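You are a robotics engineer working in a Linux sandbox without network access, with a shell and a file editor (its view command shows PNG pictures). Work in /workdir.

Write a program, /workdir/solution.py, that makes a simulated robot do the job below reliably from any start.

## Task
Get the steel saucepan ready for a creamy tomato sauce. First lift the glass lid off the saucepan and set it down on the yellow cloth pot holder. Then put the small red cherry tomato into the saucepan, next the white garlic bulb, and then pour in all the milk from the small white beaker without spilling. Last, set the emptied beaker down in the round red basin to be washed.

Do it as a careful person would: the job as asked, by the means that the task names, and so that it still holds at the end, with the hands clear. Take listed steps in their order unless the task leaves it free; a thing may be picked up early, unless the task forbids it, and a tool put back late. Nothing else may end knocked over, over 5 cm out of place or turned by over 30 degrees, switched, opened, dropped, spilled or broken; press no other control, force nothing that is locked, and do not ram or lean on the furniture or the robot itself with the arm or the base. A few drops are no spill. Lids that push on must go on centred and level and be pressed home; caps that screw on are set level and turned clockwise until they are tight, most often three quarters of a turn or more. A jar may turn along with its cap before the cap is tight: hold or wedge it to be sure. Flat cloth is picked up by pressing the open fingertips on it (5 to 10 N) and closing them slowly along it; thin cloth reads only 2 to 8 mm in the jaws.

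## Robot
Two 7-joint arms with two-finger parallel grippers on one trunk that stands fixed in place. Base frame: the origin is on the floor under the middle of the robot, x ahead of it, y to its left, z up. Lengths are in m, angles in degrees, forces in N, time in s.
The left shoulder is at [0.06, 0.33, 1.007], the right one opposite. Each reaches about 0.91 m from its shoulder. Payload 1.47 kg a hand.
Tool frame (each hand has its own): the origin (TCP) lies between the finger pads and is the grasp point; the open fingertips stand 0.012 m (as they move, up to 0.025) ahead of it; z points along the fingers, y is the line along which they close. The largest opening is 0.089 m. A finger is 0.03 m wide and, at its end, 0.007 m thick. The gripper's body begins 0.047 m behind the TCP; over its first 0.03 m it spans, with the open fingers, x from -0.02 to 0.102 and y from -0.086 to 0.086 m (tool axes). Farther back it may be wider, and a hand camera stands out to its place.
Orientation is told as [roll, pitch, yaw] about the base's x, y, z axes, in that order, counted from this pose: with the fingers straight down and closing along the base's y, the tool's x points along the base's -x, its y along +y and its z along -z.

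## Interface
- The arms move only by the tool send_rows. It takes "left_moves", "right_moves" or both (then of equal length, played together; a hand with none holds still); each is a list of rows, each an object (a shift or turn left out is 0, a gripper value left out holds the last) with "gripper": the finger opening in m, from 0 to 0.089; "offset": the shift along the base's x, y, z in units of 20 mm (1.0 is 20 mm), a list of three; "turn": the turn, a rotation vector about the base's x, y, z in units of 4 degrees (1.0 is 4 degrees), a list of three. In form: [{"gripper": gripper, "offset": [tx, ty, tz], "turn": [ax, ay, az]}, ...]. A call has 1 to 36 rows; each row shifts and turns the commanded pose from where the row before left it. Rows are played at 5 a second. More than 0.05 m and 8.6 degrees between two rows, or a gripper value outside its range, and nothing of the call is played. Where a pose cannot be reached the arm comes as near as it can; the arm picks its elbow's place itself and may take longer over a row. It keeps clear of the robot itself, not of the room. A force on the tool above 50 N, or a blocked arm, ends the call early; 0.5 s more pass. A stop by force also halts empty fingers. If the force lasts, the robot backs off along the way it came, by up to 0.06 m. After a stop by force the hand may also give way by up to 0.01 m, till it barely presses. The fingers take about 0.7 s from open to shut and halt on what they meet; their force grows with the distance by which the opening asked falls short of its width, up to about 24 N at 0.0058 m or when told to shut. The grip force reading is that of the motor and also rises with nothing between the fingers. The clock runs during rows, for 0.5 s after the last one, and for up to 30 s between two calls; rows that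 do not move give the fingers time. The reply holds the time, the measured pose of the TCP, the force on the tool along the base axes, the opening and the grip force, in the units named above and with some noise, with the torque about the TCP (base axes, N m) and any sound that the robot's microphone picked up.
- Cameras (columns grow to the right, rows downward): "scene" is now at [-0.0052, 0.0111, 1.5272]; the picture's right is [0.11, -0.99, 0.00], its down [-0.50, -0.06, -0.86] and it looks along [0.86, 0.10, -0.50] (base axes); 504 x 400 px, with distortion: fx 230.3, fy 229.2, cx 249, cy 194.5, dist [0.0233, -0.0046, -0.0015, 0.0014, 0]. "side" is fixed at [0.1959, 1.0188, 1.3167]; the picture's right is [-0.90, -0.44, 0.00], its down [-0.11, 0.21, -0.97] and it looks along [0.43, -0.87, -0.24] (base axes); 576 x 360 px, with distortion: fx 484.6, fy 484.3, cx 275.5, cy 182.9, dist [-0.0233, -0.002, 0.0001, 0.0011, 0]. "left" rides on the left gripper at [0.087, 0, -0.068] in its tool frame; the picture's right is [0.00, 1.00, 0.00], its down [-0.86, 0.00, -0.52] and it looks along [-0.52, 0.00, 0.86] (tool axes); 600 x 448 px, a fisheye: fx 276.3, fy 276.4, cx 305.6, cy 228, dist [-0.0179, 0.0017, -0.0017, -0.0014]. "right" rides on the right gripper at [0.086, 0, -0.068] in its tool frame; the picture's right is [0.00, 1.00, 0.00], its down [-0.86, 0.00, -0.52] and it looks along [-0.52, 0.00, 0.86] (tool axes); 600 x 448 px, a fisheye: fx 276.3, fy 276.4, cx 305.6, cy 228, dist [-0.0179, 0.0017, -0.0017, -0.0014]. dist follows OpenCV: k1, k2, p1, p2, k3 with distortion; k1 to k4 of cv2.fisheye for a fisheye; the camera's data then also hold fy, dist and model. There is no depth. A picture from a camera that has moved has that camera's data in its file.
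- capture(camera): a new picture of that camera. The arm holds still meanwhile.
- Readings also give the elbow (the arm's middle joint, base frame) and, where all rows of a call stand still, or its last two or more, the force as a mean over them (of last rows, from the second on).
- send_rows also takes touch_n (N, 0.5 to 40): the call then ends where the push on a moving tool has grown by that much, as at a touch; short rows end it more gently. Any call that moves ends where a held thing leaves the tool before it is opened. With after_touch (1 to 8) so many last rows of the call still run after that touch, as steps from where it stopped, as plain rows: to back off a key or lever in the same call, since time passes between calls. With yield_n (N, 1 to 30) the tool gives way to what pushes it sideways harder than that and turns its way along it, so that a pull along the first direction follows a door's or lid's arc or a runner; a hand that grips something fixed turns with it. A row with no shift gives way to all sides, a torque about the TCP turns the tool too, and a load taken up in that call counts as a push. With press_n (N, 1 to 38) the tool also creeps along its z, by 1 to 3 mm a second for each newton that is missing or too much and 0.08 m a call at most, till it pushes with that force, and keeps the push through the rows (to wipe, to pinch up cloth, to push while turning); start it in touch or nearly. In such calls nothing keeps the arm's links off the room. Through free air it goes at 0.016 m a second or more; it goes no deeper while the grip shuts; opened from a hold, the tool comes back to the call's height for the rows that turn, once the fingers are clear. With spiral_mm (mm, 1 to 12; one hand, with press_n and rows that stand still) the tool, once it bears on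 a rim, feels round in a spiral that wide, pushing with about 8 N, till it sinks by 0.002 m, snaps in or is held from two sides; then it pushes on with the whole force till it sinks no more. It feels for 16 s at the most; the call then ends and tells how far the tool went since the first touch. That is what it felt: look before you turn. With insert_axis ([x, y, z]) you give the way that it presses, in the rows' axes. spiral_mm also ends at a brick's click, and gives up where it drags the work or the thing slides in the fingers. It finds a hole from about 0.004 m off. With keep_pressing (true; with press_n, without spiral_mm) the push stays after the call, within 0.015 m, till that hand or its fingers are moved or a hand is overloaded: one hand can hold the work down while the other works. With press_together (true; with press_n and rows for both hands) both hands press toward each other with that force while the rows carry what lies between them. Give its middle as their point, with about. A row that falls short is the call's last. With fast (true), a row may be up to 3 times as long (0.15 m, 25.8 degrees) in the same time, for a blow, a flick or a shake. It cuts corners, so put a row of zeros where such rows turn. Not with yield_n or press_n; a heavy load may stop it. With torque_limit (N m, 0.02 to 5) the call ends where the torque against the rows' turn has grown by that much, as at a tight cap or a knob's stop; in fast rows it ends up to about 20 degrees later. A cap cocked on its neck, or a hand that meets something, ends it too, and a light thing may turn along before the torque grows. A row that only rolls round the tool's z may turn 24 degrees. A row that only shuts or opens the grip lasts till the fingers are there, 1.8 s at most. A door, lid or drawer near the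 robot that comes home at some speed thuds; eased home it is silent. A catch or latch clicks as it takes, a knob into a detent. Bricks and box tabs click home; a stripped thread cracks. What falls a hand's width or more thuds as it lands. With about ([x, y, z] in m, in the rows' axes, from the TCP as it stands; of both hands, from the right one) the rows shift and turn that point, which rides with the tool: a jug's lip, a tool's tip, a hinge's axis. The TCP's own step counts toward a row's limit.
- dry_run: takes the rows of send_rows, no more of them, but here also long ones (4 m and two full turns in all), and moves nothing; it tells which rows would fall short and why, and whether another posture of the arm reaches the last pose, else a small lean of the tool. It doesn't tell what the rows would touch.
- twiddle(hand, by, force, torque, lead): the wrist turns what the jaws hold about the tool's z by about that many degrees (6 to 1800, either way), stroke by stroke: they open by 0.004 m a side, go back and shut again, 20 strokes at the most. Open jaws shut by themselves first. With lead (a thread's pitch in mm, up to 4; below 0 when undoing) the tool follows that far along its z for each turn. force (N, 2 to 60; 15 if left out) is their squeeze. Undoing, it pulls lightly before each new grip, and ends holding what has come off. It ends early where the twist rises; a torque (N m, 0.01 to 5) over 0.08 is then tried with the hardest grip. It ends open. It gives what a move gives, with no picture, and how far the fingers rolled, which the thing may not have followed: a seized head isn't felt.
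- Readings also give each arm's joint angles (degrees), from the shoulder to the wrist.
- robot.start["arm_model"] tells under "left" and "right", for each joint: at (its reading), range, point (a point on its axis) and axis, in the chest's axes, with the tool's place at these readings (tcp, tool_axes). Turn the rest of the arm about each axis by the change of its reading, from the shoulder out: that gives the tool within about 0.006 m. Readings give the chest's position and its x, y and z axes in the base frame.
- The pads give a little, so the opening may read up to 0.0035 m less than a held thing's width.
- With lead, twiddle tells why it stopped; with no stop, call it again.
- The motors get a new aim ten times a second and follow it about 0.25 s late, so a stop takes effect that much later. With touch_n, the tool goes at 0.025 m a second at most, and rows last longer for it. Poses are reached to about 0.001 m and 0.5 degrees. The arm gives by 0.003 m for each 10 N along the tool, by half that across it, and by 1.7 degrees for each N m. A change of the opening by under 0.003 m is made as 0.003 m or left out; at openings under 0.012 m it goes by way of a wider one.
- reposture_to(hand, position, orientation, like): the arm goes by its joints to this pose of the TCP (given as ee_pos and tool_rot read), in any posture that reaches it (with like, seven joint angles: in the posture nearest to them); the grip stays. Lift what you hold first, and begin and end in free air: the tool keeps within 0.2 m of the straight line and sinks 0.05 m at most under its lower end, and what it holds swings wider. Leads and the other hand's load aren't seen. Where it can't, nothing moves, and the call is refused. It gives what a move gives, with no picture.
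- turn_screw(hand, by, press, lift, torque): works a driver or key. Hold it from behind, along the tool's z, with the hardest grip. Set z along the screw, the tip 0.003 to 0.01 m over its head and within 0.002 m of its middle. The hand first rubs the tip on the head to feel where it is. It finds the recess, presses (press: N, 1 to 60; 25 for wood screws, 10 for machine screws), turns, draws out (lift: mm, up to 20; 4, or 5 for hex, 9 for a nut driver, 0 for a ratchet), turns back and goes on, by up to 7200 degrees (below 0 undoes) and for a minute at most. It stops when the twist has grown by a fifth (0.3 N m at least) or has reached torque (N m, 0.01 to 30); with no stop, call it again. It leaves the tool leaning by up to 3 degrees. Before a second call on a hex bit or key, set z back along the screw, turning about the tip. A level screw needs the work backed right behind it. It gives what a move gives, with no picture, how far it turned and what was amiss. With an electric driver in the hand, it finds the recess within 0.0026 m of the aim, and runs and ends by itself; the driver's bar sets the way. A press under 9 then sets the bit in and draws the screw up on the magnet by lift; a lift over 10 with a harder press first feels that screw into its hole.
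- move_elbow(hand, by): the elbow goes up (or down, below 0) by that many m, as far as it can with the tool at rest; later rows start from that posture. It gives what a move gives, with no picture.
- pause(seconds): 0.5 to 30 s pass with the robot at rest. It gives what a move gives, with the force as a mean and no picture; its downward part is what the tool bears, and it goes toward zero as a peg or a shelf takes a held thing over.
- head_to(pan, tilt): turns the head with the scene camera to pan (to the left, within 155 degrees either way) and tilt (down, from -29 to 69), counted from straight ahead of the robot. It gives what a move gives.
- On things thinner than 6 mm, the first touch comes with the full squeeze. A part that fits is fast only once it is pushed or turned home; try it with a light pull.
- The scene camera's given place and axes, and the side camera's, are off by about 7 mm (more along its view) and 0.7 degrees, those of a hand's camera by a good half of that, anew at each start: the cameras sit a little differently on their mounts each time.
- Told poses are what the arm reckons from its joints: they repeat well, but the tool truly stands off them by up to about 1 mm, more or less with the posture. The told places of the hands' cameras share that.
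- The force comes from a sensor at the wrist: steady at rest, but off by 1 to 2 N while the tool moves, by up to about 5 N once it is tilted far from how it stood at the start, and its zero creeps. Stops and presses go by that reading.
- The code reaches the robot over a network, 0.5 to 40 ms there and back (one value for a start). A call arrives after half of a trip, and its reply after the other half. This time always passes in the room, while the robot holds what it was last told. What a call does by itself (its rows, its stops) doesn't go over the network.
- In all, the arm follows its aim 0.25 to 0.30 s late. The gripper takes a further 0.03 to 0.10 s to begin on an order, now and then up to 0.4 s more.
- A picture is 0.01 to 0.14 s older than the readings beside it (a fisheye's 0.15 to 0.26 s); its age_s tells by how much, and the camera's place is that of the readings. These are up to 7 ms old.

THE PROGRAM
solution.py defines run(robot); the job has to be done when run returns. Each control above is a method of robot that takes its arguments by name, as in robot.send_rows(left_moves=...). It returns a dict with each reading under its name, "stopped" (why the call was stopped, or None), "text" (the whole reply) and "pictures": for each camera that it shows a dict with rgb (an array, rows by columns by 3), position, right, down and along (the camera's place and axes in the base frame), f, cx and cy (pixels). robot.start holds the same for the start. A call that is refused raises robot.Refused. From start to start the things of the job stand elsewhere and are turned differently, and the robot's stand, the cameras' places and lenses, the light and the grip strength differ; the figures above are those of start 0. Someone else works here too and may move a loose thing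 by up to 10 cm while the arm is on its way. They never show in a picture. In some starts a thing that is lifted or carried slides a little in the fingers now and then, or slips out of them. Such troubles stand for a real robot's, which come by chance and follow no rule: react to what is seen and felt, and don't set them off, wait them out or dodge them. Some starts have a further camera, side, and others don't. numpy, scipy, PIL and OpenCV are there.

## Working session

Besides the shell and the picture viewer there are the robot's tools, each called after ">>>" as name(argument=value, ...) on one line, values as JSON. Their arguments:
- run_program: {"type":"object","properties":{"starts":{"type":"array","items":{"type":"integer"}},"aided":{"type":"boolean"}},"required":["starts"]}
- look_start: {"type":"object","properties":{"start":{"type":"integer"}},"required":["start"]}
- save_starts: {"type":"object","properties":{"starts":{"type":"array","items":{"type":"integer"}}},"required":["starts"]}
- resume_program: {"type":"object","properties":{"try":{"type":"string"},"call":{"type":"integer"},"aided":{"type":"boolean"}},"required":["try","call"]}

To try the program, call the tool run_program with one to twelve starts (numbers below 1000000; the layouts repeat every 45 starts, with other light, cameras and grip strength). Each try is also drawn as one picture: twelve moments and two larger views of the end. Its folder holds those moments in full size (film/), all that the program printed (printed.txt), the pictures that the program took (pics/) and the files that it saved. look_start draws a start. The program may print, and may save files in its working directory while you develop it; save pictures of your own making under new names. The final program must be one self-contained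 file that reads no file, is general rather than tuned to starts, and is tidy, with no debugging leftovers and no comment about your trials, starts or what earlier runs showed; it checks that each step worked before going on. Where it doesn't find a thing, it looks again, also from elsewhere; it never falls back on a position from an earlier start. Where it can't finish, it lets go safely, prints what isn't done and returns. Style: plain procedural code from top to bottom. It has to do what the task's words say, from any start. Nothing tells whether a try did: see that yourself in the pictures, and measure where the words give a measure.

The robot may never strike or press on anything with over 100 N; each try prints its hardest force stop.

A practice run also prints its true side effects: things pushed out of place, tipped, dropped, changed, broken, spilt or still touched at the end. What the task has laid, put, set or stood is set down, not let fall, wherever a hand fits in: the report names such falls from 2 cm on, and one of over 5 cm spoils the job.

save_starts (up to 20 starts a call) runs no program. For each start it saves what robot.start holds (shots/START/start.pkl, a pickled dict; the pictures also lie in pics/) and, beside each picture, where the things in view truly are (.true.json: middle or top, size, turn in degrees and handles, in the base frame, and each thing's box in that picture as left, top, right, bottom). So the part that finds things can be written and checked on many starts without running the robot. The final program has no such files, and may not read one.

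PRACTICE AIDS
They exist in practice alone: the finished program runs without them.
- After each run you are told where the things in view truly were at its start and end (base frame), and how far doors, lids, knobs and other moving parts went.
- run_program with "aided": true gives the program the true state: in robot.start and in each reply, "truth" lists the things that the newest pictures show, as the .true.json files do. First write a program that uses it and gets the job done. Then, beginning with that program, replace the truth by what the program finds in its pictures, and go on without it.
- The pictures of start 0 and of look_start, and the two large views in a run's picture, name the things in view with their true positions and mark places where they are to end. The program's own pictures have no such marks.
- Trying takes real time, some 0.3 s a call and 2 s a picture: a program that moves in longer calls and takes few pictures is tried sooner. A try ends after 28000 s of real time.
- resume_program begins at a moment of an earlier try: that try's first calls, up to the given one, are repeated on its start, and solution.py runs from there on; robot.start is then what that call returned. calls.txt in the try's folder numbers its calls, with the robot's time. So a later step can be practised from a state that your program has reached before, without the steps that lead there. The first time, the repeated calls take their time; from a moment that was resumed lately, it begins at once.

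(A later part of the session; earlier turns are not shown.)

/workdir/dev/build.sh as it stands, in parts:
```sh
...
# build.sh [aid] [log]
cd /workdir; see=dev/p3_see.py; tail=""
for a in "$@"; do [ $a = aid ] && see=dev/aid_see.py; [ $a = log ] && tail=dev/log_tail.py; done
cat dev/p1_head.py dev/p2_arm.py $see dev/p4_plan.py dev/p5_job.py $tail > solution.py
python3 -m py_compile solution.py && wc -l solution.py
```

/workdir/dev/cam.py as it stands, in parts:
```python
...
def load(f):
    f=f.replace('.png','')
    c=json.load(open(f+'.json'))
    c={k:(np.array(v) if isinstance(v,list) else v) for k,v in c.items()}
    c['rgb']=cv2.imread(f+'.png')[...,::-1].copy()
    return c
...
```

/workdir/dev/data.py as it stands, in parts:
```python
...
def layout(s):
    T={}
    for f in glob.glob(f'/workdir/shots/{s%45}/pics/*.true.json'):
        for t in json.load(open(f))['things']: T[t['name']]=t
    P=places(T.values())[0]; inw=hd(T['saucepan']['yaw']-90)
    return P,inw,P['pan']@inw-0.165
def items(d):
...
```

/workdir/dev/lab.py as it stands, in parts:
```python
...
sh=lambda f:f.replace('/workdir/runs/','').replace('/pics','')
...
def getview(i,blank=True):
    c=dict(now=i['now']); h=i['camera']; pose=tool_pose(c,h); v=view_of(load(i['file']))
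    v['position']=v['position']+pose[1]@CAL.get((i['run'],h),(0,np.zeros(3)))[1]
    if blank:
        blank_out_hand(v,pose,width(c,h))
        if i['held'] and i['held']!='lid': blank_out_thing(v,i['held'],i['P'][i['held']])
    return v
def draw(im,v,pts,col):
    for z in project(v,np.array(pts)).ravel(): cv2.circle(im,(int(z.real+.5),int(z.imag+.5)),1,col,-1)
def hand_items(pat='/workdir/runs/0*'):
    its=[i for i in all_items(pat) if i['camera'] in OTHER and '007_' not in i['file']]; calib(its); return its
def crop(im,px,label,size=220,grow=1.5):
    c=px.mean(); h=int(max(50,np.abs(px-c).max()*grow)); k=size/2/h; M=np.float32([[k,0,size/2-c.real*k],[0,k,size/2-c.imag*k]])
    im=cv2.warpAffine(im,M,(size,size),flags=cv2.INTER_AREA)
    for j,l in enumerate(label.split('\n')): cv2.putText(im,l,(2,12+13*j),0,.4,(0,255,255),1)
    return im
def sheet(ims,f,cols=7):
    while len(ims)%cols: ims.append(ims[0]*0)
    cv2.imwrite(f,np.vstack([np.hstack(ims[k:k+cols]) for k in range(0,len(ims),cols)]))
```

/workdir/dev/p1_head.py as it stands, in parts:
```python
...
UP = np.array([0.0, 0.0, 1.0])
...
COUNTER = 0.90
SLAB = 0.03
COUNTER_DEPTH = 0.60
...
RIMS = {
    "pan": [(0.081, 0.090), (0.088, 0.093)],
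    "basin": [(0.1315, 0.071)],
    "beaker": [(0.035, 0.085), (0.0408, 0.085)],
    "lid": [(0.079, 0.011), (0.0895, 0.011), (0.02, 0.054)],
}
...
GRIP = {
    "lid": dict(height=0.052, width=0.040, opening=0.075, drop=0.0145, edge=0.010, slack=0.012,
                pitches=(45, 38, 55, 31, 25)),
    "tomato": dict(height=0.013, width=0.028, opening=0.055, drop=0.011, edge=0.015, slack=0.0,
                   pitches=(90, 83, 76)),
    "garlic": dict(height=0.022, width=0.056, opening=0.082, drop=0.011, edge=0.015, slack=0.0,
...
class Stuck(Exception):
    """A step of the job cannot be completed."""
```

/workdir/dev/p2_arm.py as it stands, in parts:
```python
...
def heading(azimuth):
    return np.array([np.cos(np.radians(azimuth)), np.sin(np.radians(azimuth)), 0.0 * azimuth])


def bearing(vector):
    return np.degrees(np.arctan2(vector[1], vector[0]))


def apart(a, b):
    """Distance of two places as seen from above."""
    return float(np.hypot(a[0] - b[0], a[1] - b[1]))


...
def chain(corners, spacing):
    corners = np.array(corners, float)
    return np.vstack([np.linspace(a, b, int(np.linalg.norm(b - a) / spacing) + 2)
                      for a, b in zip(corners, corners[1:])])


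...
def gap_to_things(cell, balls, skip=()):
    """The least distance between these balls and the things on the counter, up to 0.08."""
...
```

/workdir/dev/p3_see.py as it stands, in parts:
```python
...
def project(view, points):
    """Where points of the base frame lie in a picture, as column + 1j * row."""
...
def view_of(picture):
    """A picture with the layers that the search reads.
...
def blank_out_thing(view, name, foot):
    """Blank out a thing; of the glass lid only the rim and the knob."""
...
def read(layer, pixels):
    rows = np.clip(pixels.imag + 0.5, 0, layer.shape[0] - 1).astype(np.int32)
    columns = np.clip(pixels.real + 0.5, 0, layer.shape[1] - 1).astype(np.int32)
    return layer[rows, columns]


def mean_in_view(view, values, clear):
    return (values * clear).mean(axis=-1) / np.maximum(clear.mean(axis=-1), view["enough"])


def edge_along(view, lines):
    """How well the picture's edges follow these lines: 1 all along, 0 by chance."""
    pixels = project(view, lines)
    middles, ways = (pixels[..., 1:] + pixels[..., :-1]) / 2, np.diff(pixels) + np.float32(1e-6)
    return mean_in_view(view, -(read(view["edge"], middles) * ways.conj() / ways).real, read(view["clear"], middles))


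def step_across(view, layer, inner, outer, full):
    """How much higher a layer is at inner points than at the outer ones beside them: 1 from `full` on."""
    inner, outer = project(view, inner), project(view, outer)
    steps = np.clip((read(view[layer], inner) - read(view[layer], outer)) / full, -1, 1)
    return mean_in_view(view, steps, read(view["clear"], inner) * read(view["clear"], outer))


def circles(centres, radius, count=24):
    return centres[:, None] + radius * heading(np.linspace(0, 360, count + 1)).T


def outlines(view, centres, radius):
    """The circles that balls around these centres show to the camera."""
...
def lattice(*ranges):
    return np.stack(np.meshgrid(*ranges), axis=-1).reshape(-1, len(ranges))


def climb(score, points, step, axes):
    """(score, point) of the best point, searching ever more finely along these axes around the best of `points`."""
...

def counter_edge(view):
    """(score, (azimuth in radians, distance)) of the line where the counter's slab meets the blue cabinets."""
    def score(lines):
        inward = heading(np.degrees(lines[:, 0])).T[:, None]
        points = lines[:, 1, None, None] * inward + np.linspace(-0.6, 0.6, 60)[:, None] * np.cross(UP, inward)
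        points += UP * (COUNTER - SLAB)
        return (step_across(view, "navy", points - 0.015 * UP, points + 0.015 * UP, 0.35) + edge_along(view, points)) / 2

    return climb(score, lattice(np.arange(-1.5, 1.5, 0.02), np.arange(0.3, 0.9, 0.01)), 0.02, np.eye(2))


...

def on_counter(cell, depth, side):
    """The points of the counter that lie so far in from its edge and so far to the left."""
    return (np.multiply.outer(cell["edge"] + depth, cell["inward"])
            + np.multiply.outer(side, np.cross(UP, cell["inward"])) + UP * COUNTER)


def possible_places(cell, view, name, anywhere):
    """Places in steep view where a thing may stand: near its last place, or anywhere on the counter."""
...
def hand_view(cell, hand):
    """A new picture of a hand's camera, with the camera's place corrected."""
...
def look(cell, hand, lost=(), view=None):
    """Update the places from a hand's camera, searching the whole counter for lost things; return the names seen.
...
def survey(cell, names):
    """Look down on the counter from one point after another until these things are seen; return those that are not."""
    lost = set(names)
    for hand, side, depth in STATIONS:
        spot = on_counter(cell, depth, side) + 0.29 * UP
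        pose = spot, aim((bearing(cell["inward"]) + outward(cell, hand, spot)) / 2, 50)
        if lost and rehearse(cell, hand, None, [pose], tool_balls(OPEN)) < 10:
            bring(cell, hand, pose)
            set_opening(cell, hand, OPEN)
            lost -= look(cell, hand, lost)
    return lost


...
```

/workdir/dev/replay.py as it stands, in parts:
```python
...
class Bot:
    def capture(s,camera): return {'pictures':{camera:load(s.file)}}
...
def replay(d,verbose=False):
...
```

View /tmp/a.png

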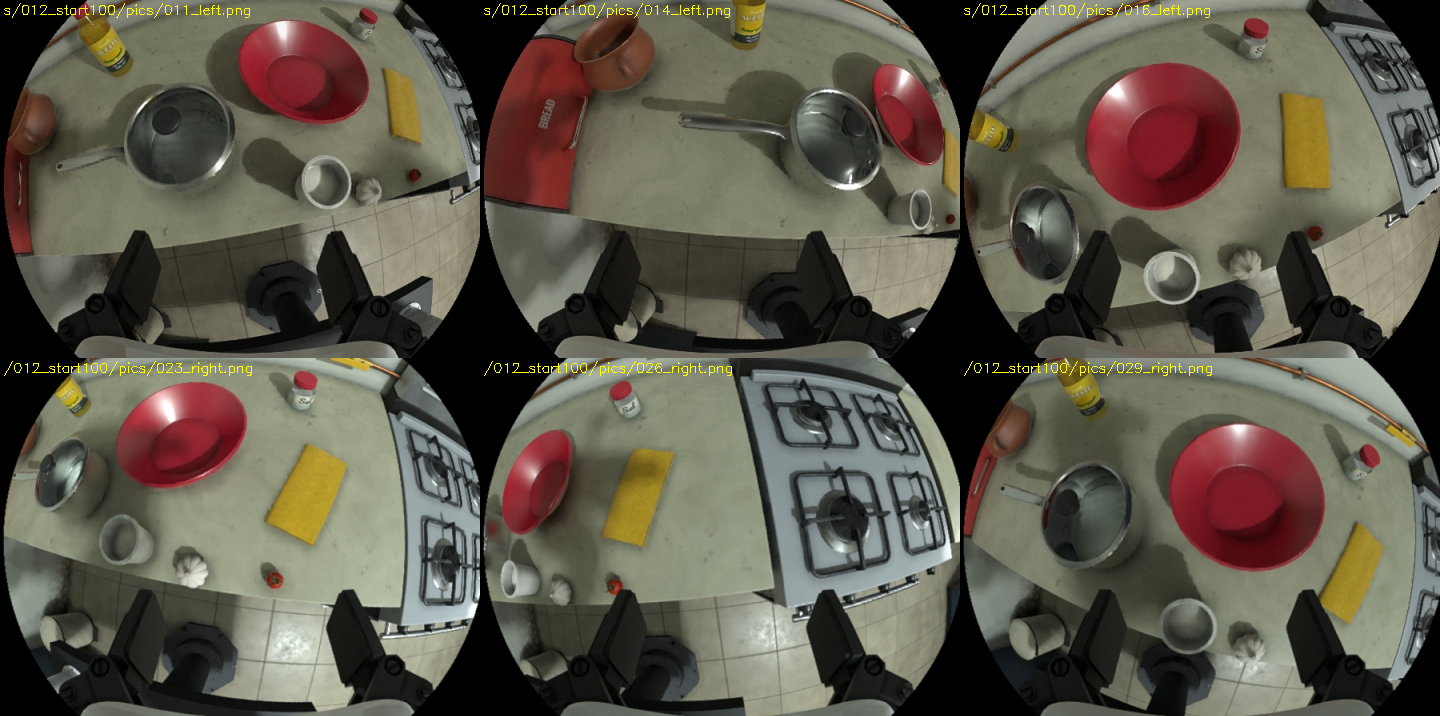

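```bash
cd /workdir; python3 - <<'EOF'
p='dev/p3_see.py'; s=open(p).read()
a=s.index('def counter_edge(view)'); b=s.index('def on_counter(')
s=s[:a]+'''def level_lines(lines, sides, height):
    """Points at these distances to the left along level lines, each given as (azimuth in radians, distance)."""
    inward = heading(np.degrees(lines[:, 0])).T[:, None]
    return lines[:, 1, None, None] * inward + sides[:, None] * np.cross(UP, inward) + UP * height


def cabinet_line(view):
    """(score, line) where the counter's slab meets the blue cabinets."""
    def score(lines):
        points = level_lines(lines, np.linspace(-0.6, 0.6, 60), COUNTER - SLAB)
        return (step_across(view, "navy", points - 0.015 * UP, points + 0.015 * UP, 0.35) + edge_along(view, points)) / 2

    return climb(score, lattice(np.arange(-1.5, 1.5, 0.02), np.arange(0.3, 0.9, 0.01)), 0.02, np.eye(2))


def find_counter(cell):
    """Find the counter's front edge roughly with the head's camera, turning the head until it shows."""
    robot = cell["robot"]
    picture = robot.start["pictures"]["scene"]
    for pan in (0, 40, -40, 80, -80, None):
        score, (azimuth, cell["edge"]) = cabinet_line(view_of(picture))
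        cell["inward"] = heading(np.degrees(azimuth))
        if score > 0.35:
            return
        if pan is not None:
            cell["now"] = robot.head_to(pan=pan, tilt=45)
            picture = robot.capture(camera="scene")["pictures"]["scene"]
    raise Stuck("the counter is not in sight")


def refine_edge(cell, view):
    """Correct the counter's edge from a hand's view straight down on it."""
    sides = view["position"] @ np.cross(UP, cell["inward"]) + np.linspace(-0.35, 0.35, 60)
    near = lattice(np.arange(-0.05, 0.051, 0.004), np.arange(-0.045, 0.046, 0.002))
    score, line = climb(lambda lines: edge_along(view, level_lines(lines, sides, COUNTER)),
                        near + (np.radians(bearing(cell["inward"])), cell["edge"]), 0.003, np.eye(2))
    if score > 0.5:
        cell["inward"], cell["edge"] = heading(np.degrees(line[0])), line[1]


'''+s[b:]
s=s.replace('''            lost -= look(cell, hand, lost)
''','''            view = hand_view(cell, hand)
            if not cell["places"]:
                refine_edge(cell, view)
            lost -= look(cell, hand, lost, view)
''')
open(p,'w').write(s)
p='dev/p1_head.py'; s=open(p).read(); s=s.replace('SLAB = 0.03','SLAB = 0.04'); open(p,'w').write(s)
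p='dev/data.py'; s=open(p).read(); s=s.replace('@inw-0.165','@inw-0.170'); open(p,'w').write(s)
p='dev/replay.py'; s=open(p).read(); s=s.replace('counter_edge','cabinet_line'); open(p,'w').write(s)
EOF
cat > dev/showmiss.py <<'EOF'
exec(open('/workdir/dev/lab.py').read())
I={i['file']:i for i in hand_items()}
R=pickle.load(open('/tmp/rp0.pkl','rb'))+pickle.load(open('/tmp/rp1.pkl','rb')); out=[]
R=[r for r in R if r['name']!='held' and eval(sys.argv[1])]; print(len(R))
for r in R[:42]:
    i=I[r['file']]; v=getview(i); n=r['name']; im=(v['rgb'][...,::-1]*(.6+.4*v['clear'][...,None])).astype(np.uint8)
    def sh_(q): return [circles((q+UP*h)[None],rr)[0] for rr,h in RIMS[n]] if n in RIMS else [outlines(v,(q+UP*(GRIP[n]['height'] if n in GRIP else .01))[None],dict(cloth=.05,tomato=.02,garlic=.032)[n])[0]]
    if len(sys.argv)>2 and r['q'] is not None: q=r['q']
    else: q=r['p']
    draw(im,v,[l[::3] for l in sh_(q)],(0,255,0))
    out.append(crop(im,project(v,np.array(sh_(q))),sh(r['file'])[4:-4]+'\n%s %.2f off %.0f'%(n,r['s'],r['off']*1e3),grow=2))
sheet(out,'/tmp/a.png')
EOF
python3 dev/showmiss.py "r['name'] in ('tomato','garlic') and r['s']<.75 and r['reach']<.07 and r['ang']<49"
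```

```text
58
```

View /tmp/a.png

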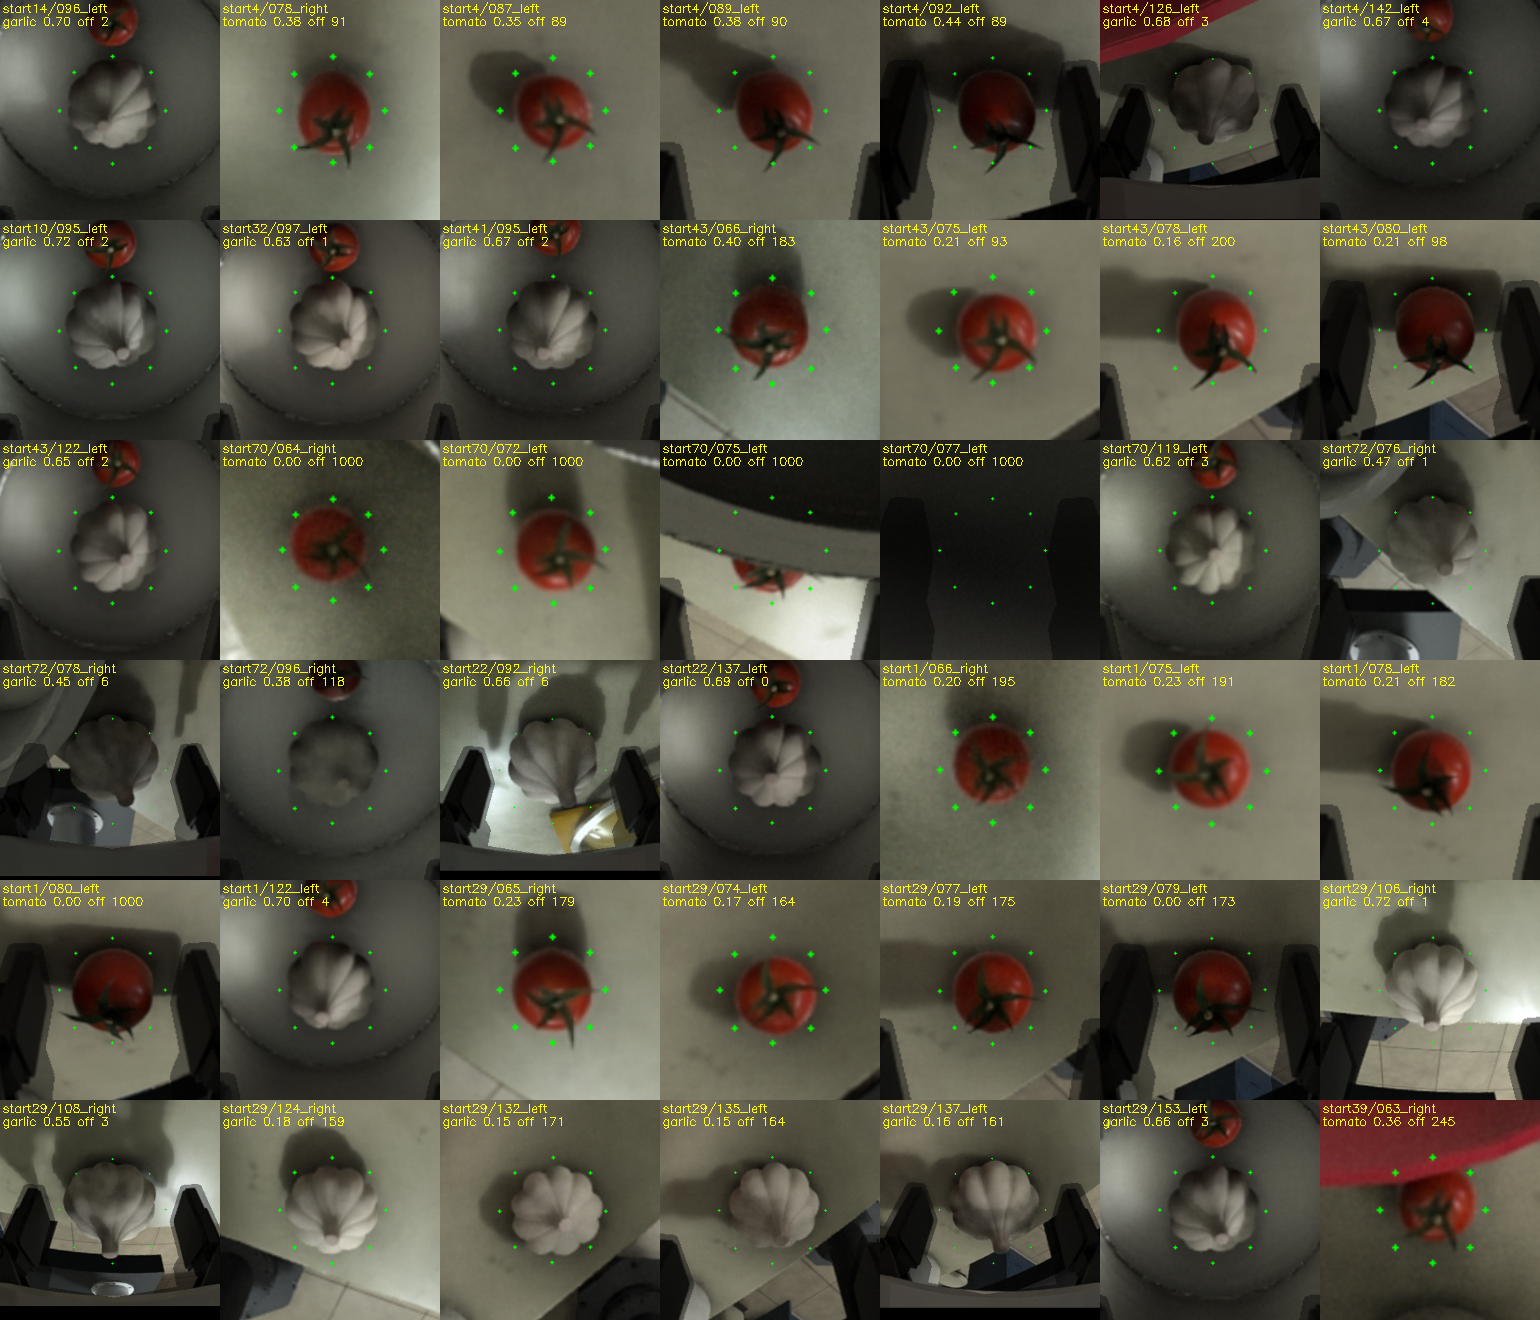

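```bash
cd /workdir; cat > /tmp/g.py <<'EOF'
exec(open('/workdir/dev/lab.py').read())
its=[i for i in hand_items() if i['held']!='garlic']
def hid(i,v,n):
    c=dict(places={k:p for k,p in i['P'].items() if k!=n}); b=chain([np.r_[v['position'],0],np.r_[i['P'][n]+UP*.025,0]],.005)
    return gap_to_things(c,b)
def edges(view,lines):
    pixels = project(view, lines)
    middles, ways = (pixels[..., 1:] + pixels[..., :-1]) / 2, np.diff(pixels) + np.float32(1e-6)
    return -(read(view["edge"], middles) * ways.conj() / ways).real, read(view["clear"], middles)
def feats(view,feet):
    c=feet+0.016*UP
    inner, outer = (outlines(view, c, r) for r in (0.021, 0.032))
    E=[edges(view,outlines(view,c,r)) for r in (.0245,.026,.0275,.029)]; cl=E[2][1]
    e1=mean_in_view(view,E[2][0],cl); emax=mean_in_view(view,np.max([e for e,_ in E],axis=0),cl)
    core = project(view, outlines(view, feet + 0.022 * UP, 0.015))
    tex=read(view["texture"], core).mean(axis=-1)
    pale = (abs(read(view["red"], core)) + abs(read(view["yellow"], core)) < 0.8).mean(axis=-1)
    eo=edges(view,outlines(view,c,.036)); ei=edges(view,outlines(view,c,.018))
    pi,po=project(view,inner),project(view,outer); dl=read(view['light'],pi)-read(view['light'],po)
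    return np.stack([e1,emax,step_across(view,'tint',inner,outer,.07),step_across(view,'light',inner,outer,.2),mean_in_view(view,np.minimum(abs(dl)/.2,1),cl),tex,pale,mean_in_view(view,*eo),mean_in_view(view,*ei),read(view['light'],core).mean(-1)-np.median(view['light']),read(view['tint'],core).mean(-1)-np.median(view['tint'][view['clear']>0])],axis=1)
D=[]
for i in its[int(sys.argv[1])::2]:
    v=getview(i); p=i['P']['garlic']
    for n in ('lid','beaker'):
        if i['held']!=n and n in i['listed']: blank_out_thing(v,n,i['P'][n])
    cell=dict(inward=i['inward'],edge=i['edge'],places={k:q for k,q in i['P'].items() if k!='garlic'})
    feet,_=possible_places(cell,v,'garlic',True); rec=dict(file=i['file'])
    feet=feet[np.hypot(*(feet-p)[:,:2].T)>.03]
    if len(feet):
        F=feats(dict(v,enough=.8),feet); k=np.argsort(-(F[:,1]+.3*F[:,2]+.2*F[:,3]+.3*F[:,6]))[:300]; rec['false']=F[k]; rec['ff']=feet[k]
    d=v['position']-p
    if 'garlic' in i['listed'] and np.hypot(*d[:2])<1.15*d[2] and hid(i,v,'garlic')>.012 and read(v['clear'],project(v,outlines(v,(p+.016*UP)[None],.03))).mean()>.7:
        off=lattice(*[np.arange(-.012,.0121,.002)]*2,[0]); rec['true']=feats(dict(v,enough=.8),p*(1,1,0)+UP*.9+off); rec['off']=off; rec['dist']=np.linalg.norm(d); rec['inpan']=apart(p,i['P']['pan'])<.08
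    D.append(rec)
pickle.dump(D,open(f'/tmp/g{sys.argv[1]}.pkl','wb'))
EOF
time (python3 /tmp/g.py 0 & python3 /tmp/g.py 1; wait)
cat > /tmp/g2.py <<'EOF'
import pickle,numpy as np
D=pickle.load(open('/tmp/g0.pkl','rb'))+pickle.load(open('/tmp/g1.pkl','rb'))
N='e1 emax tint light absl tex pale eo ei lum tabs'.split()
def ev(lab,f,show=False):
    g=lambda F:f(**dict(zip(N,F.T)))
    fs=sorted([(g(r['false']).max(),r['file']) for r in D if 'false' in r])[::-1]; print(lab,'false',np.round([a for a,_ in fs[:10]],2),'med %.2f'%fs[len(fs)//2][0])
    if show: print([b[14:] for _,b in fs[:6]])
    for l,c in [('far',lambda r:r['dist']>.2 and not r['inpan']),('near',lambda r:r['dist']<=.2 and not r['inpan']),('pan',lambda r:r['inpan'])]:
        a=[r for r in D if 'true' in r and c(r)]; s=np.array([g(r['true']).max() for r in a]); e=np.array([np.linalg.norm(r['off'][g(r['true']).argmax()]) for r in a])*1e3
        print('   ',l,len(a),np.round(np.sort(s)[:6],2),'p25 %.2f med %.2f'%tuple(np.percentile(s,[25,50])),'err',np.round(np.percentile(e,[50,90,100]),1))
if __name__=='__main__':
    ev('old',lambda e1,tint,light,tex,pale,**k:np.minimum(1,tex/.3)*pale*(.4*tint+.45*e1+.25*light))
    ev('emax',lambda emax,pale,**k:emax*pale)
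    ev('emax-',lambda emax,pale,eo,ei,**k:(emax-.5*np.maximum(eo,0)-.5*np.maximum(ei,0))*pale)
    ev('mix',lambda e1,emax,tint,light,tex,pale,eo,ei,**k:np.minimum(1,tex/.2)*pale*(.25*tint+.75*emax+.1*light),True)
    T=np.array([r['true'][(r['true'][:,1]+.3*r['true'][:,2]).argmax()] for r in D if 'true' in r]); print(N); print(np.percentile(T,[0,5,50,95,100],axis=0).round(2))
EOF
python3 /tmp/g2.py
```

```text
Traceback (most recent call last):
  File "/tmp/g.py", line 30, in <module>
    F=feats(dict(v,enough=.8),feet); k=np.argsort(-(F[:,1]+.3*F[:,2]+.2*F[:,3]+.3*F[:,6]))[:300]; rec['false']=F[k]; rec['ff']=feet[k]
  File "/tmp/g.py", line 20, in feats
    return np.stack([e1,emax,step_across(view,'tint',inner,outer,.07),step_across(view,'light',inner,outer,.2),mean_in_view(view,np.minimum(abs(dl)/.2,1),cl),tex,pale,mean_in_view(view,*eo),mean_in_view(view,*ei),read(view['light'],core).mean(-1)-np.median(view['light']),read(view['tint'],core).mean(-1)-np.median(view['tint'][view['clear']>0])],axis=1)
                                                                                                               ~~~~~~~~~~~~^^^^^^^^^^^^^^^^^^^^^^^^^^^^^^^^^^
  File "<string>", line 482, in mean_in_view
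ValueError: operands could not be broadcast together with shapes (16344,25) (16344,24) 
Traceback (most recent call last):
  File "/tmp/g.py", line 30, in <module>
    F=feats(dict(v,enough=.8),feet); k=np.argsort(-(F[:,1]+.3*F[:,2]+.2*F[:,3]+.3*F[:,6]))[:300]; rec['false']=F[k]; rec['ff']=feet[k]
  File "/tmp/g.py", line 20, in feats
    return np.stack([e1,emax,step_across(view,'tint',inner,outer,.07),step_across(view,'light',inner,outer,.2),mean_in_view(view,np.minimum(abs(dl)/.2,1),cl),tex,pale,mean_in_view(view,*eo),mean_in_view(view,*ei),read(view['light'],core).mean(-1)-np.median(view['light']),read(view['tint'],core).mean(-1)-np.median(view['tint'][view['clear']>0])],axis=1)
                                                                                                               ~~~~~~~~~~~~^^^^^^^^^^^^^^^^^^^^^^^^^^^^^^^^^^
  File "<string>", line 482, in mean_in_view
ValueError: operands could not be broadcast together with shapes (14763,25) (14763,24) 

real	0m1.693s
user	0m2.933s
sys	0m0.389s
Traceback (most recent call last):
  File "/tmp/g2.py", line 2, in <module>
    D=pickle.load(open('/tmp/g0.pkl','rb'))+pickle.load(open('/tmp/g1.pkl','rb'))
                  ~~~~^^^^^^^^^^^^^^^^^^^^
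FileNotFoundError: [Errno 2] No such file or directory: '/tmp/g0.pkl'
```

```bash
cd /workdir; sed -i 's/np.minimum(abs(dl)\/.2,1),cl)/np.minimum(abs(dl)\/.2,1)[:,1:],cl)/' /tmp/g.py; time (python3 /tmp/g.py 0 & python3 /tmp/g.py 1; wait); python3 /tmp/g2.py
```

```text
old false [0.58 0.58 0.57 0.57 0.57 0.56 0.56 0.56 0.56 0.55] med 0.33
    far 103 [0.38 0.41 0.43 0.46 0.48 0.51] p25 0.74 med 0.83 err [2.8 4.5 8.2]
    near 44 [0.36 0.37 0.4  0.48 0.52 0.53] p25 0.58 med 0.70 err [2.8 4.5 8. ]
    pan 17 [0.18 0.22 0.45 0.46 0.46 0.48] p25 0.46 med 0.49 err [2.  6.  8.5]
emax false [0.8  0.77 0.76 0.76 0.75 0.75 0.74 0.74 0.74 0.73] med 0.51
    far 103 [0.59 0.63 0.64 0.65 0.66 0.67] p25 0.71 med 0.75 err [ 4.   8.9 17. ]
    near 44 [0.59 0.65 0.66 0.67 0.68 0.69] p25 0.72 med 0.75 err [2.8 5.9 8.9]
    pan 17 [0.73 0.75 0.76 0.78 0.79 0.8 ] p25 0.79 med 0.81 err [2.8 4.5 7.2]
emax- false [0.73 0.72 0.7  0.69 0.66 0.64 0.63 0.63 0.62 0.62] med 0.45
    far 103 [0.44 0.47 0.47 0.48 0.5  0.52] p25 0.57 med 0.61 err [ 4.  10.2 17. ]
    near 44 [0.56 0.61 0.62 0.64 0.64 0.64] p25 0.67 med 0.70 err [2.8 6.  8.9]
    pan 17 [0.65 0.68 0.69 0.69 0.7  0.7 ] p25 0.70 med 0.73 err [4.  4.9 8. ]
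mix false [0.72 0.7  0.66 0.66 0.65 0.65 0.65 0.65 0.64 0.64] med 0.43
['011_start70/pics/026_right.png', '011_start42/pics/158_right.png', '012_start107/pics/024_right.png', '011_start39/pics/126_right.png', '011_start42/pics/134_right.png', '012_start100/pics/026_right.png']
    far 103 [0.55 0.63 0.65 0.66 0.67 0.68] p25 0.82 med 0.87 err [2.8 6.  8.2]
    near 44 [0.6  0.63 0.66 0.69 0.73 0.75] p25 0.79 med 0.85 err [2.8 5.3 7.2]
    pan 17 [0.52 0.55 0.67 0.69 0.71 0.72] p25 0.71 med 0.74 err [2.  4.5 8.2]
['e1', 'emax', 'tint', 'light', 'absl', 'tex', 'pale', 'eo', 'ei', 'lum', 'tabs']
[[ 0.11  0.59 -0.23 -0.69  0.49  0.17  1.   -0.05 -0.32 -0.28 -0.59]
 [ 0.29  0.66  0.41 -0.32  0.73  0.31  1.    0.03 -0.24  0.02  0.01]
 [ 0.49  0.75  0.94  0.7   0.91  0.52  1.    0.18  0.01  0.29  0.06]
 [ 0.65  0.84  1.    1.    1.    0.79  1.    0.39  0.29  0.53  0.09]
 [ 0.74  0.89  1.    1.    1.    0.83  1.    0.48  0.57  0.76  0.1 ]]
real	2m34.769s
user	4m46.005s
sys	0m7.576s
```

```bash
cd /workdir; cat > /tmp/g3.py <<'EOF'
exec(open('/workdir/dev/lab.py').read())
from g2 import *
from scipy.optimize import minimize
def X(F):
    e1,emax,tint,light,absl,tex,pale,eo,ei,lum,tabs=F.T
    return np.stack([e1,emax,tint,light,absl,np.minimum(tex/.35,1),pale,eo,ei,np.clip(lum,-.3,.3),np.minimum(abs(tabs-.06),.2)],axis=1)
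T=[X(r['true']) for r in D if 'true' in r]; Fa=[X(r['false']) for r in D if 'false' in r]
def fit(cols):
    w=np.zeros(11); w[1]=1; w[2]=.3
    neg=np.zeros((0,11))
    for it in range(6):
        pos=np.array([t[(t@w).argmax()] for t in T]); neg=np.vstack([neg]+[f[np.argsort(-(f@w))[:2]] for f in Fa])
        L=lambda p:np.logaddexp(0,-(pos[:,cols]@p[1:]+p[0])).sum()+np.logaddexp(0,neg[:,cols]@p[1:]+p[0]).sum()/(it+1)+.02*(p[1:]**2).sum()
        p=minimize(L,np.zeros(len(cols)+1)).x; w=np.zeros(11); w[cols]=p[1:]
    k=.4/np.median(pos@w+p[0]); w=w*k; b=p[0]*k+.55
    print({N[c]:round(w[c],2) for c in cols},round(b,2)); ev('fit',lambda **k:X(np.array([k[n] for n in N]).T)@w+b); return w,b
fit(list(range(11))); w,b=fit([1,2,3,4,5,6]); fit([1,2,5,6,10]);fit([1,2,4,5,6,10])
I={i['file']:i for i in hand_items()}; out=[]
for r in sorted([r for r in D if 'false' in r],key=lambda r:-(X(r['false'])@w).max())[:14]:
    v=getview(I[r['file']]); s=X(r['false'])@w+b; q=r['ff'][s.argmax()]; im=v['rgb'][...,::-1].copy(); o=outlines(v,(q+.016*UP)[None],.032); draw(im,v,o[:,::3],(0,255,0)); out.append(crop(im,project(v,o),sh(r['file'])+'\n%.2f'%s.max(),grow=2.5))
for r in sorted([r for r in D if 'true' in r],key=lambda r:(X(r['true'])@w).max())[:14]:
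    i=I[r['file']]; v=getview(i); s=X(r['true'])@w+b; q=i['P']['garlic']; im=v['rgb'][...,::-1].copy(); o=outlines(v,(q+.016*UP)[None],.032); draw(im,v,o[:,::3],(0,255,0)); out.append(crop(im,project(v,o),sh(r['file'])+'\n%.2f'%s.max(),grow=2.5))
sheet(out,'/tmp/a.png')
EOF
cd /tmp && python3 g3.py
```

```text
{'e1': np.float64(0.02), 'emax': np.float64(1.63), 'tint': np.float64(0.71), 'light': np.float64(-0.15), 'absl': np.float64(0.0), 'tex': np.float64(0.09), 'pale': np.float64(0.57), 'eo': np.float64(0.07), 'ei': np.float64(-0.16), 'lum': np.float64(0.48), 'tabs': np.float64(-0.45)} -1.6
fit false [0.57 0.46 0.45 0.42 0.41 0.4  0.4  0.4  0.39 0.39] med 0.03
    far 103 [0.51 0.52 0.56 0.66 0.67 0.7 ] p25 0.87 med 0.97 err [ 4.   8.  11.7]
    near 44 [0.57 0.61 0.79 0.79 0.79 0.81] p25 0.89 med 0.95 err [2.8 5.7 7.2]
    pan 17 [0.19 0.27 0.48 0.67 0.67 0.69] p25 0.67 med 0.79 err [2.  4.  8.2]
{'emax': np.float64(1.6), 'tint': np.float64(0.67), 'light': np.float64(0.03), 'absl': np.float64(0.32), 'tex': np.float64(0.21), 'pale': np.float64(0.64)} -2.01
fit false [0.56 0.54 0.53 0.49 0.44 0.44 0.43 0.43 0.41 0.41] med 0.05
    far 103 [0.36 0.5  0.54 0.59 0.6  0.61] p25 0.86 med 0.97 err [ 4.   6.3 11.7]
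    near 44 [0.52 0.64 0.64 0.65 0.66 0.74] p25 0.88 med 0.96 err [2.8 5.7 7.2]
    pan 17 [0.21 0.26 0.53 0.61 0.62 0.69] p25 0.62 med 0.75 err [2.  4.2 8.2]
{'emax': np.float64(1.9), 'tint': np.float64(0.72), 'tex': np.float64(0.13), 'pale': np.float64(0.65), 'tabs': np.float64(-0.51)} -1.88
fit false [0.56 0.53 0.5  0.49 0.46 0.45 0.44 0.41 0.41 0.4 ] med -0.01
    far 103 [0.35 0.56 0.58 0.62 0.62 0.65] p25 0.87 med 0.97 err [ 4.   7.2 11.7]
    near 44 [0.5  0.61 0.69 0.7  0.73 0.79] p25 0.91 med 0.97 err [2.8 5.7 7.2]
    pan 17 [0.22 0.24 0.51 0.58 0.6  0.67] p25 0.60 med 0.74 err [2.  4.2 8.2]
{'emax': np.float64(1.63), 'tint': np.float64(0.69), 'absl': np.float64(0.34), 'tex': np.float64(0.18), 'pale': np.float64(0.62), 'tabs': np.float64(-0.43)} -1.99
fit false [0.55 0.54 0.5  0.49 0.46 0.43 0.42 0.42 0.42 0.41] med 0.02
    far 103 [0.37 0.5  0.54 0.61 0.62 0.62] p25 0.86 med 0.97 err [ 2.8  6.3 11.7]
    near 44 [0.52 0.65 0.66 0.68 0.69 0.75] p25 0.90 med 0.96 err [2.8 5.7 7.2]
    pan 17 [0.19 0.26 0.52 0.61 0.62 0.69] p25 0.62 med 0.76 err [2.  4.2 8.2]
```

View /tmp/a.png

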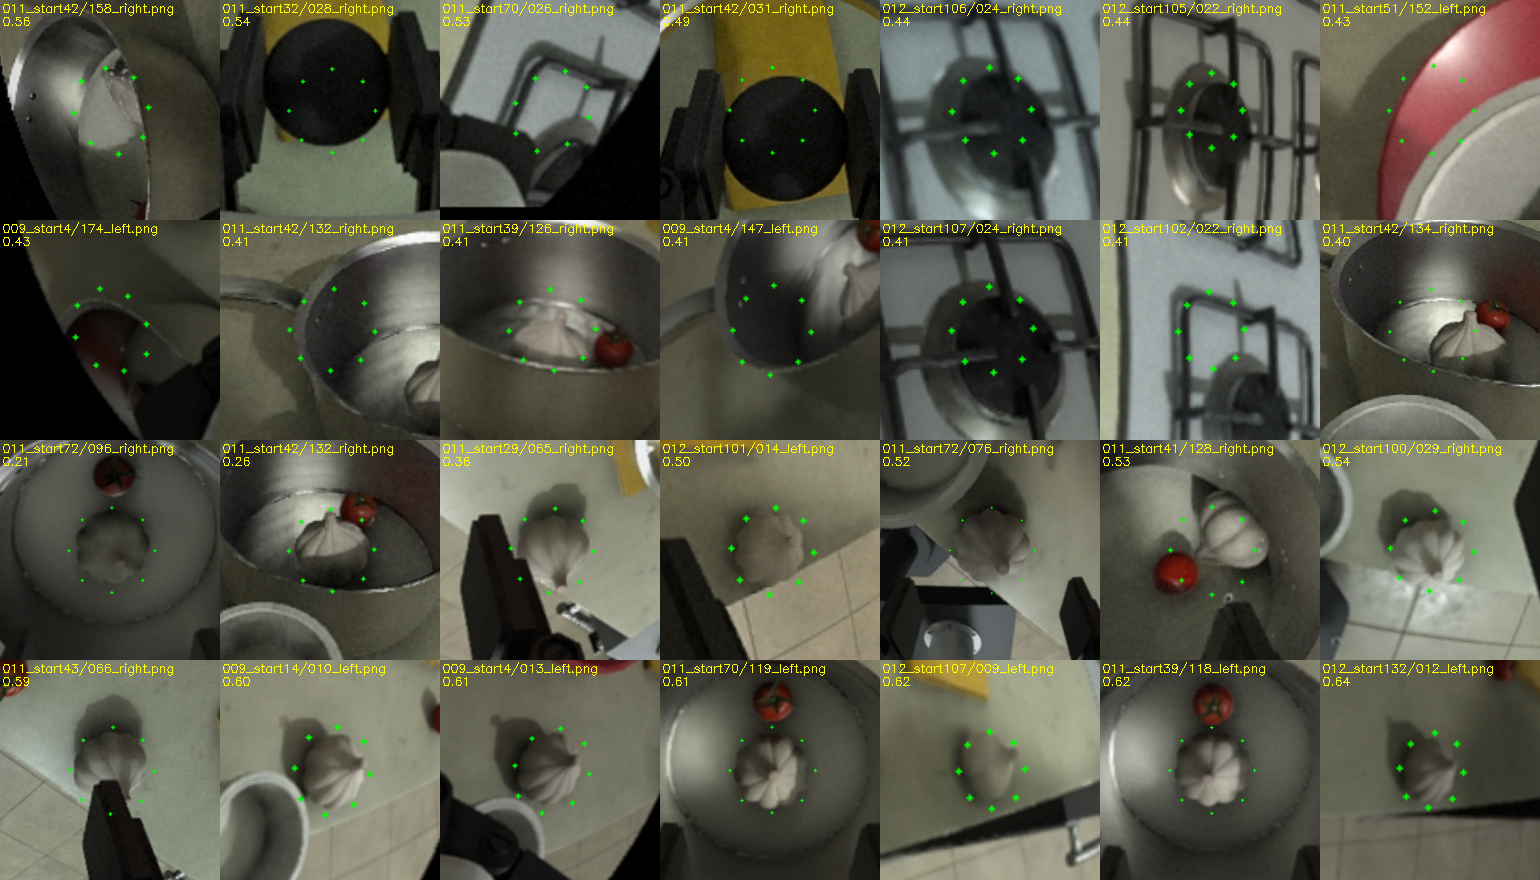

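```bash
cd /tmp; cat > g4.py <<'EOF'
from g2 import *
ev('a',lambda e1,emax,tint,light,tex,pale,lum,**k:pale*(1.6*emax+.65*tint+.4*np.clip(lum,-.3,.3))-.92)
ev('b',lambda e1,emax,tint,light,tex,pale,lum,**k:pale*(1.7*emax+.55*tint+.4*np.clip(lum,-.3,.3))-.92)
ev('c',lambda e1,emax,tint,light,tex,pale,lum,**k:pale*(1.4*emax+.25*e1+.55*tint+.4*np.clip(lum,-.3,.3))-.82)
ev('d',lambda e1,emax,tint,light,tex,pale,lum,**k:pale*np.minimum(1,tex/.25)*(1.6*emax+.6*tint+.3*np.clip(lum,-.4,.3))-.86)
EOF
python3 g4.py
```

```text
a false [0.6  0.56 0.54 0.48 0.46 0.46 0.45 0.45 0.45 0.44] med 0.04
    far 103 [0.46 0.48 0.49 0.59 0.63 0.64] p25 0.87 med 0.98 err [ 2.8  6.3 11.7]
    near 44 [0.51 0.69 0.7  0.72 0.74 0.75] p25 0.86 med 0.96 err [2.8 5.7 7.2]
    pan 17 [0.2  0.3  0.58 0.63 0.65 0.71] p25 0.65 med 0.77 err [2.  4.2 8.2]
b false [0.64 0.63 0.52 0.52 0.51 0.51 0.51 0.5  0.49 0.49] med 0.05
    far 103 [0.49 0.5  0.51 0.56 0.64 0.66] p25 0.86 med 0.96 err [ 2.8  6.3 11.7]
    near 44 [0.51 0.69 0.69 0.71 0.72 0.73] p25 0.85 med 0.93 err [2.8 5.7 7.2]
    pan 17 [0.29 0.4  0.61 0.68 0.7  0.75] p25 0.70 med 0.79 err [2.  4.2 8.2]
c false [0.66 0.65 0.54 0.53 0.53 0.53 0.52 0.51 0.51 0.51] med 0.07
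    far 103 [0.47 0.51 0.51 0.57 0.6  0.65] p25 0.86 med 0.97 err [ 2.8  6.3 11.7]
    near 44 [0.53 0.69 0.69 0.7  0.7  0.7 ] p25 0.84 med 0.92 err [2.8 5.3 7.2]
    pan 17 [0.27 0.4  0.55 0.67 0.7  0.73] p25 0.70 med 0.78 err [ 2.   4.2 12.2]
d false [0.61 0.58 0.53 0.49 0.48 0.48 0.48 0.47 0.46 0.45] med 0.05
    far 103 [0.48 0.53 0.54 0.6  0.63 0.66] p25 0.87 med 0.97 err [ 2.8  6.3 11.7]
    near 44 [0.46 0.53 0.7  0.71 0.73 0.77] p25 0.87 med 0.95 err [2.8 5.7 7.2]
    pan 17 [0.27 0.35 0.59 0.65 0.67 0.73] p25 0.67 med 0.77 err [2.  4.2 8.2]
```

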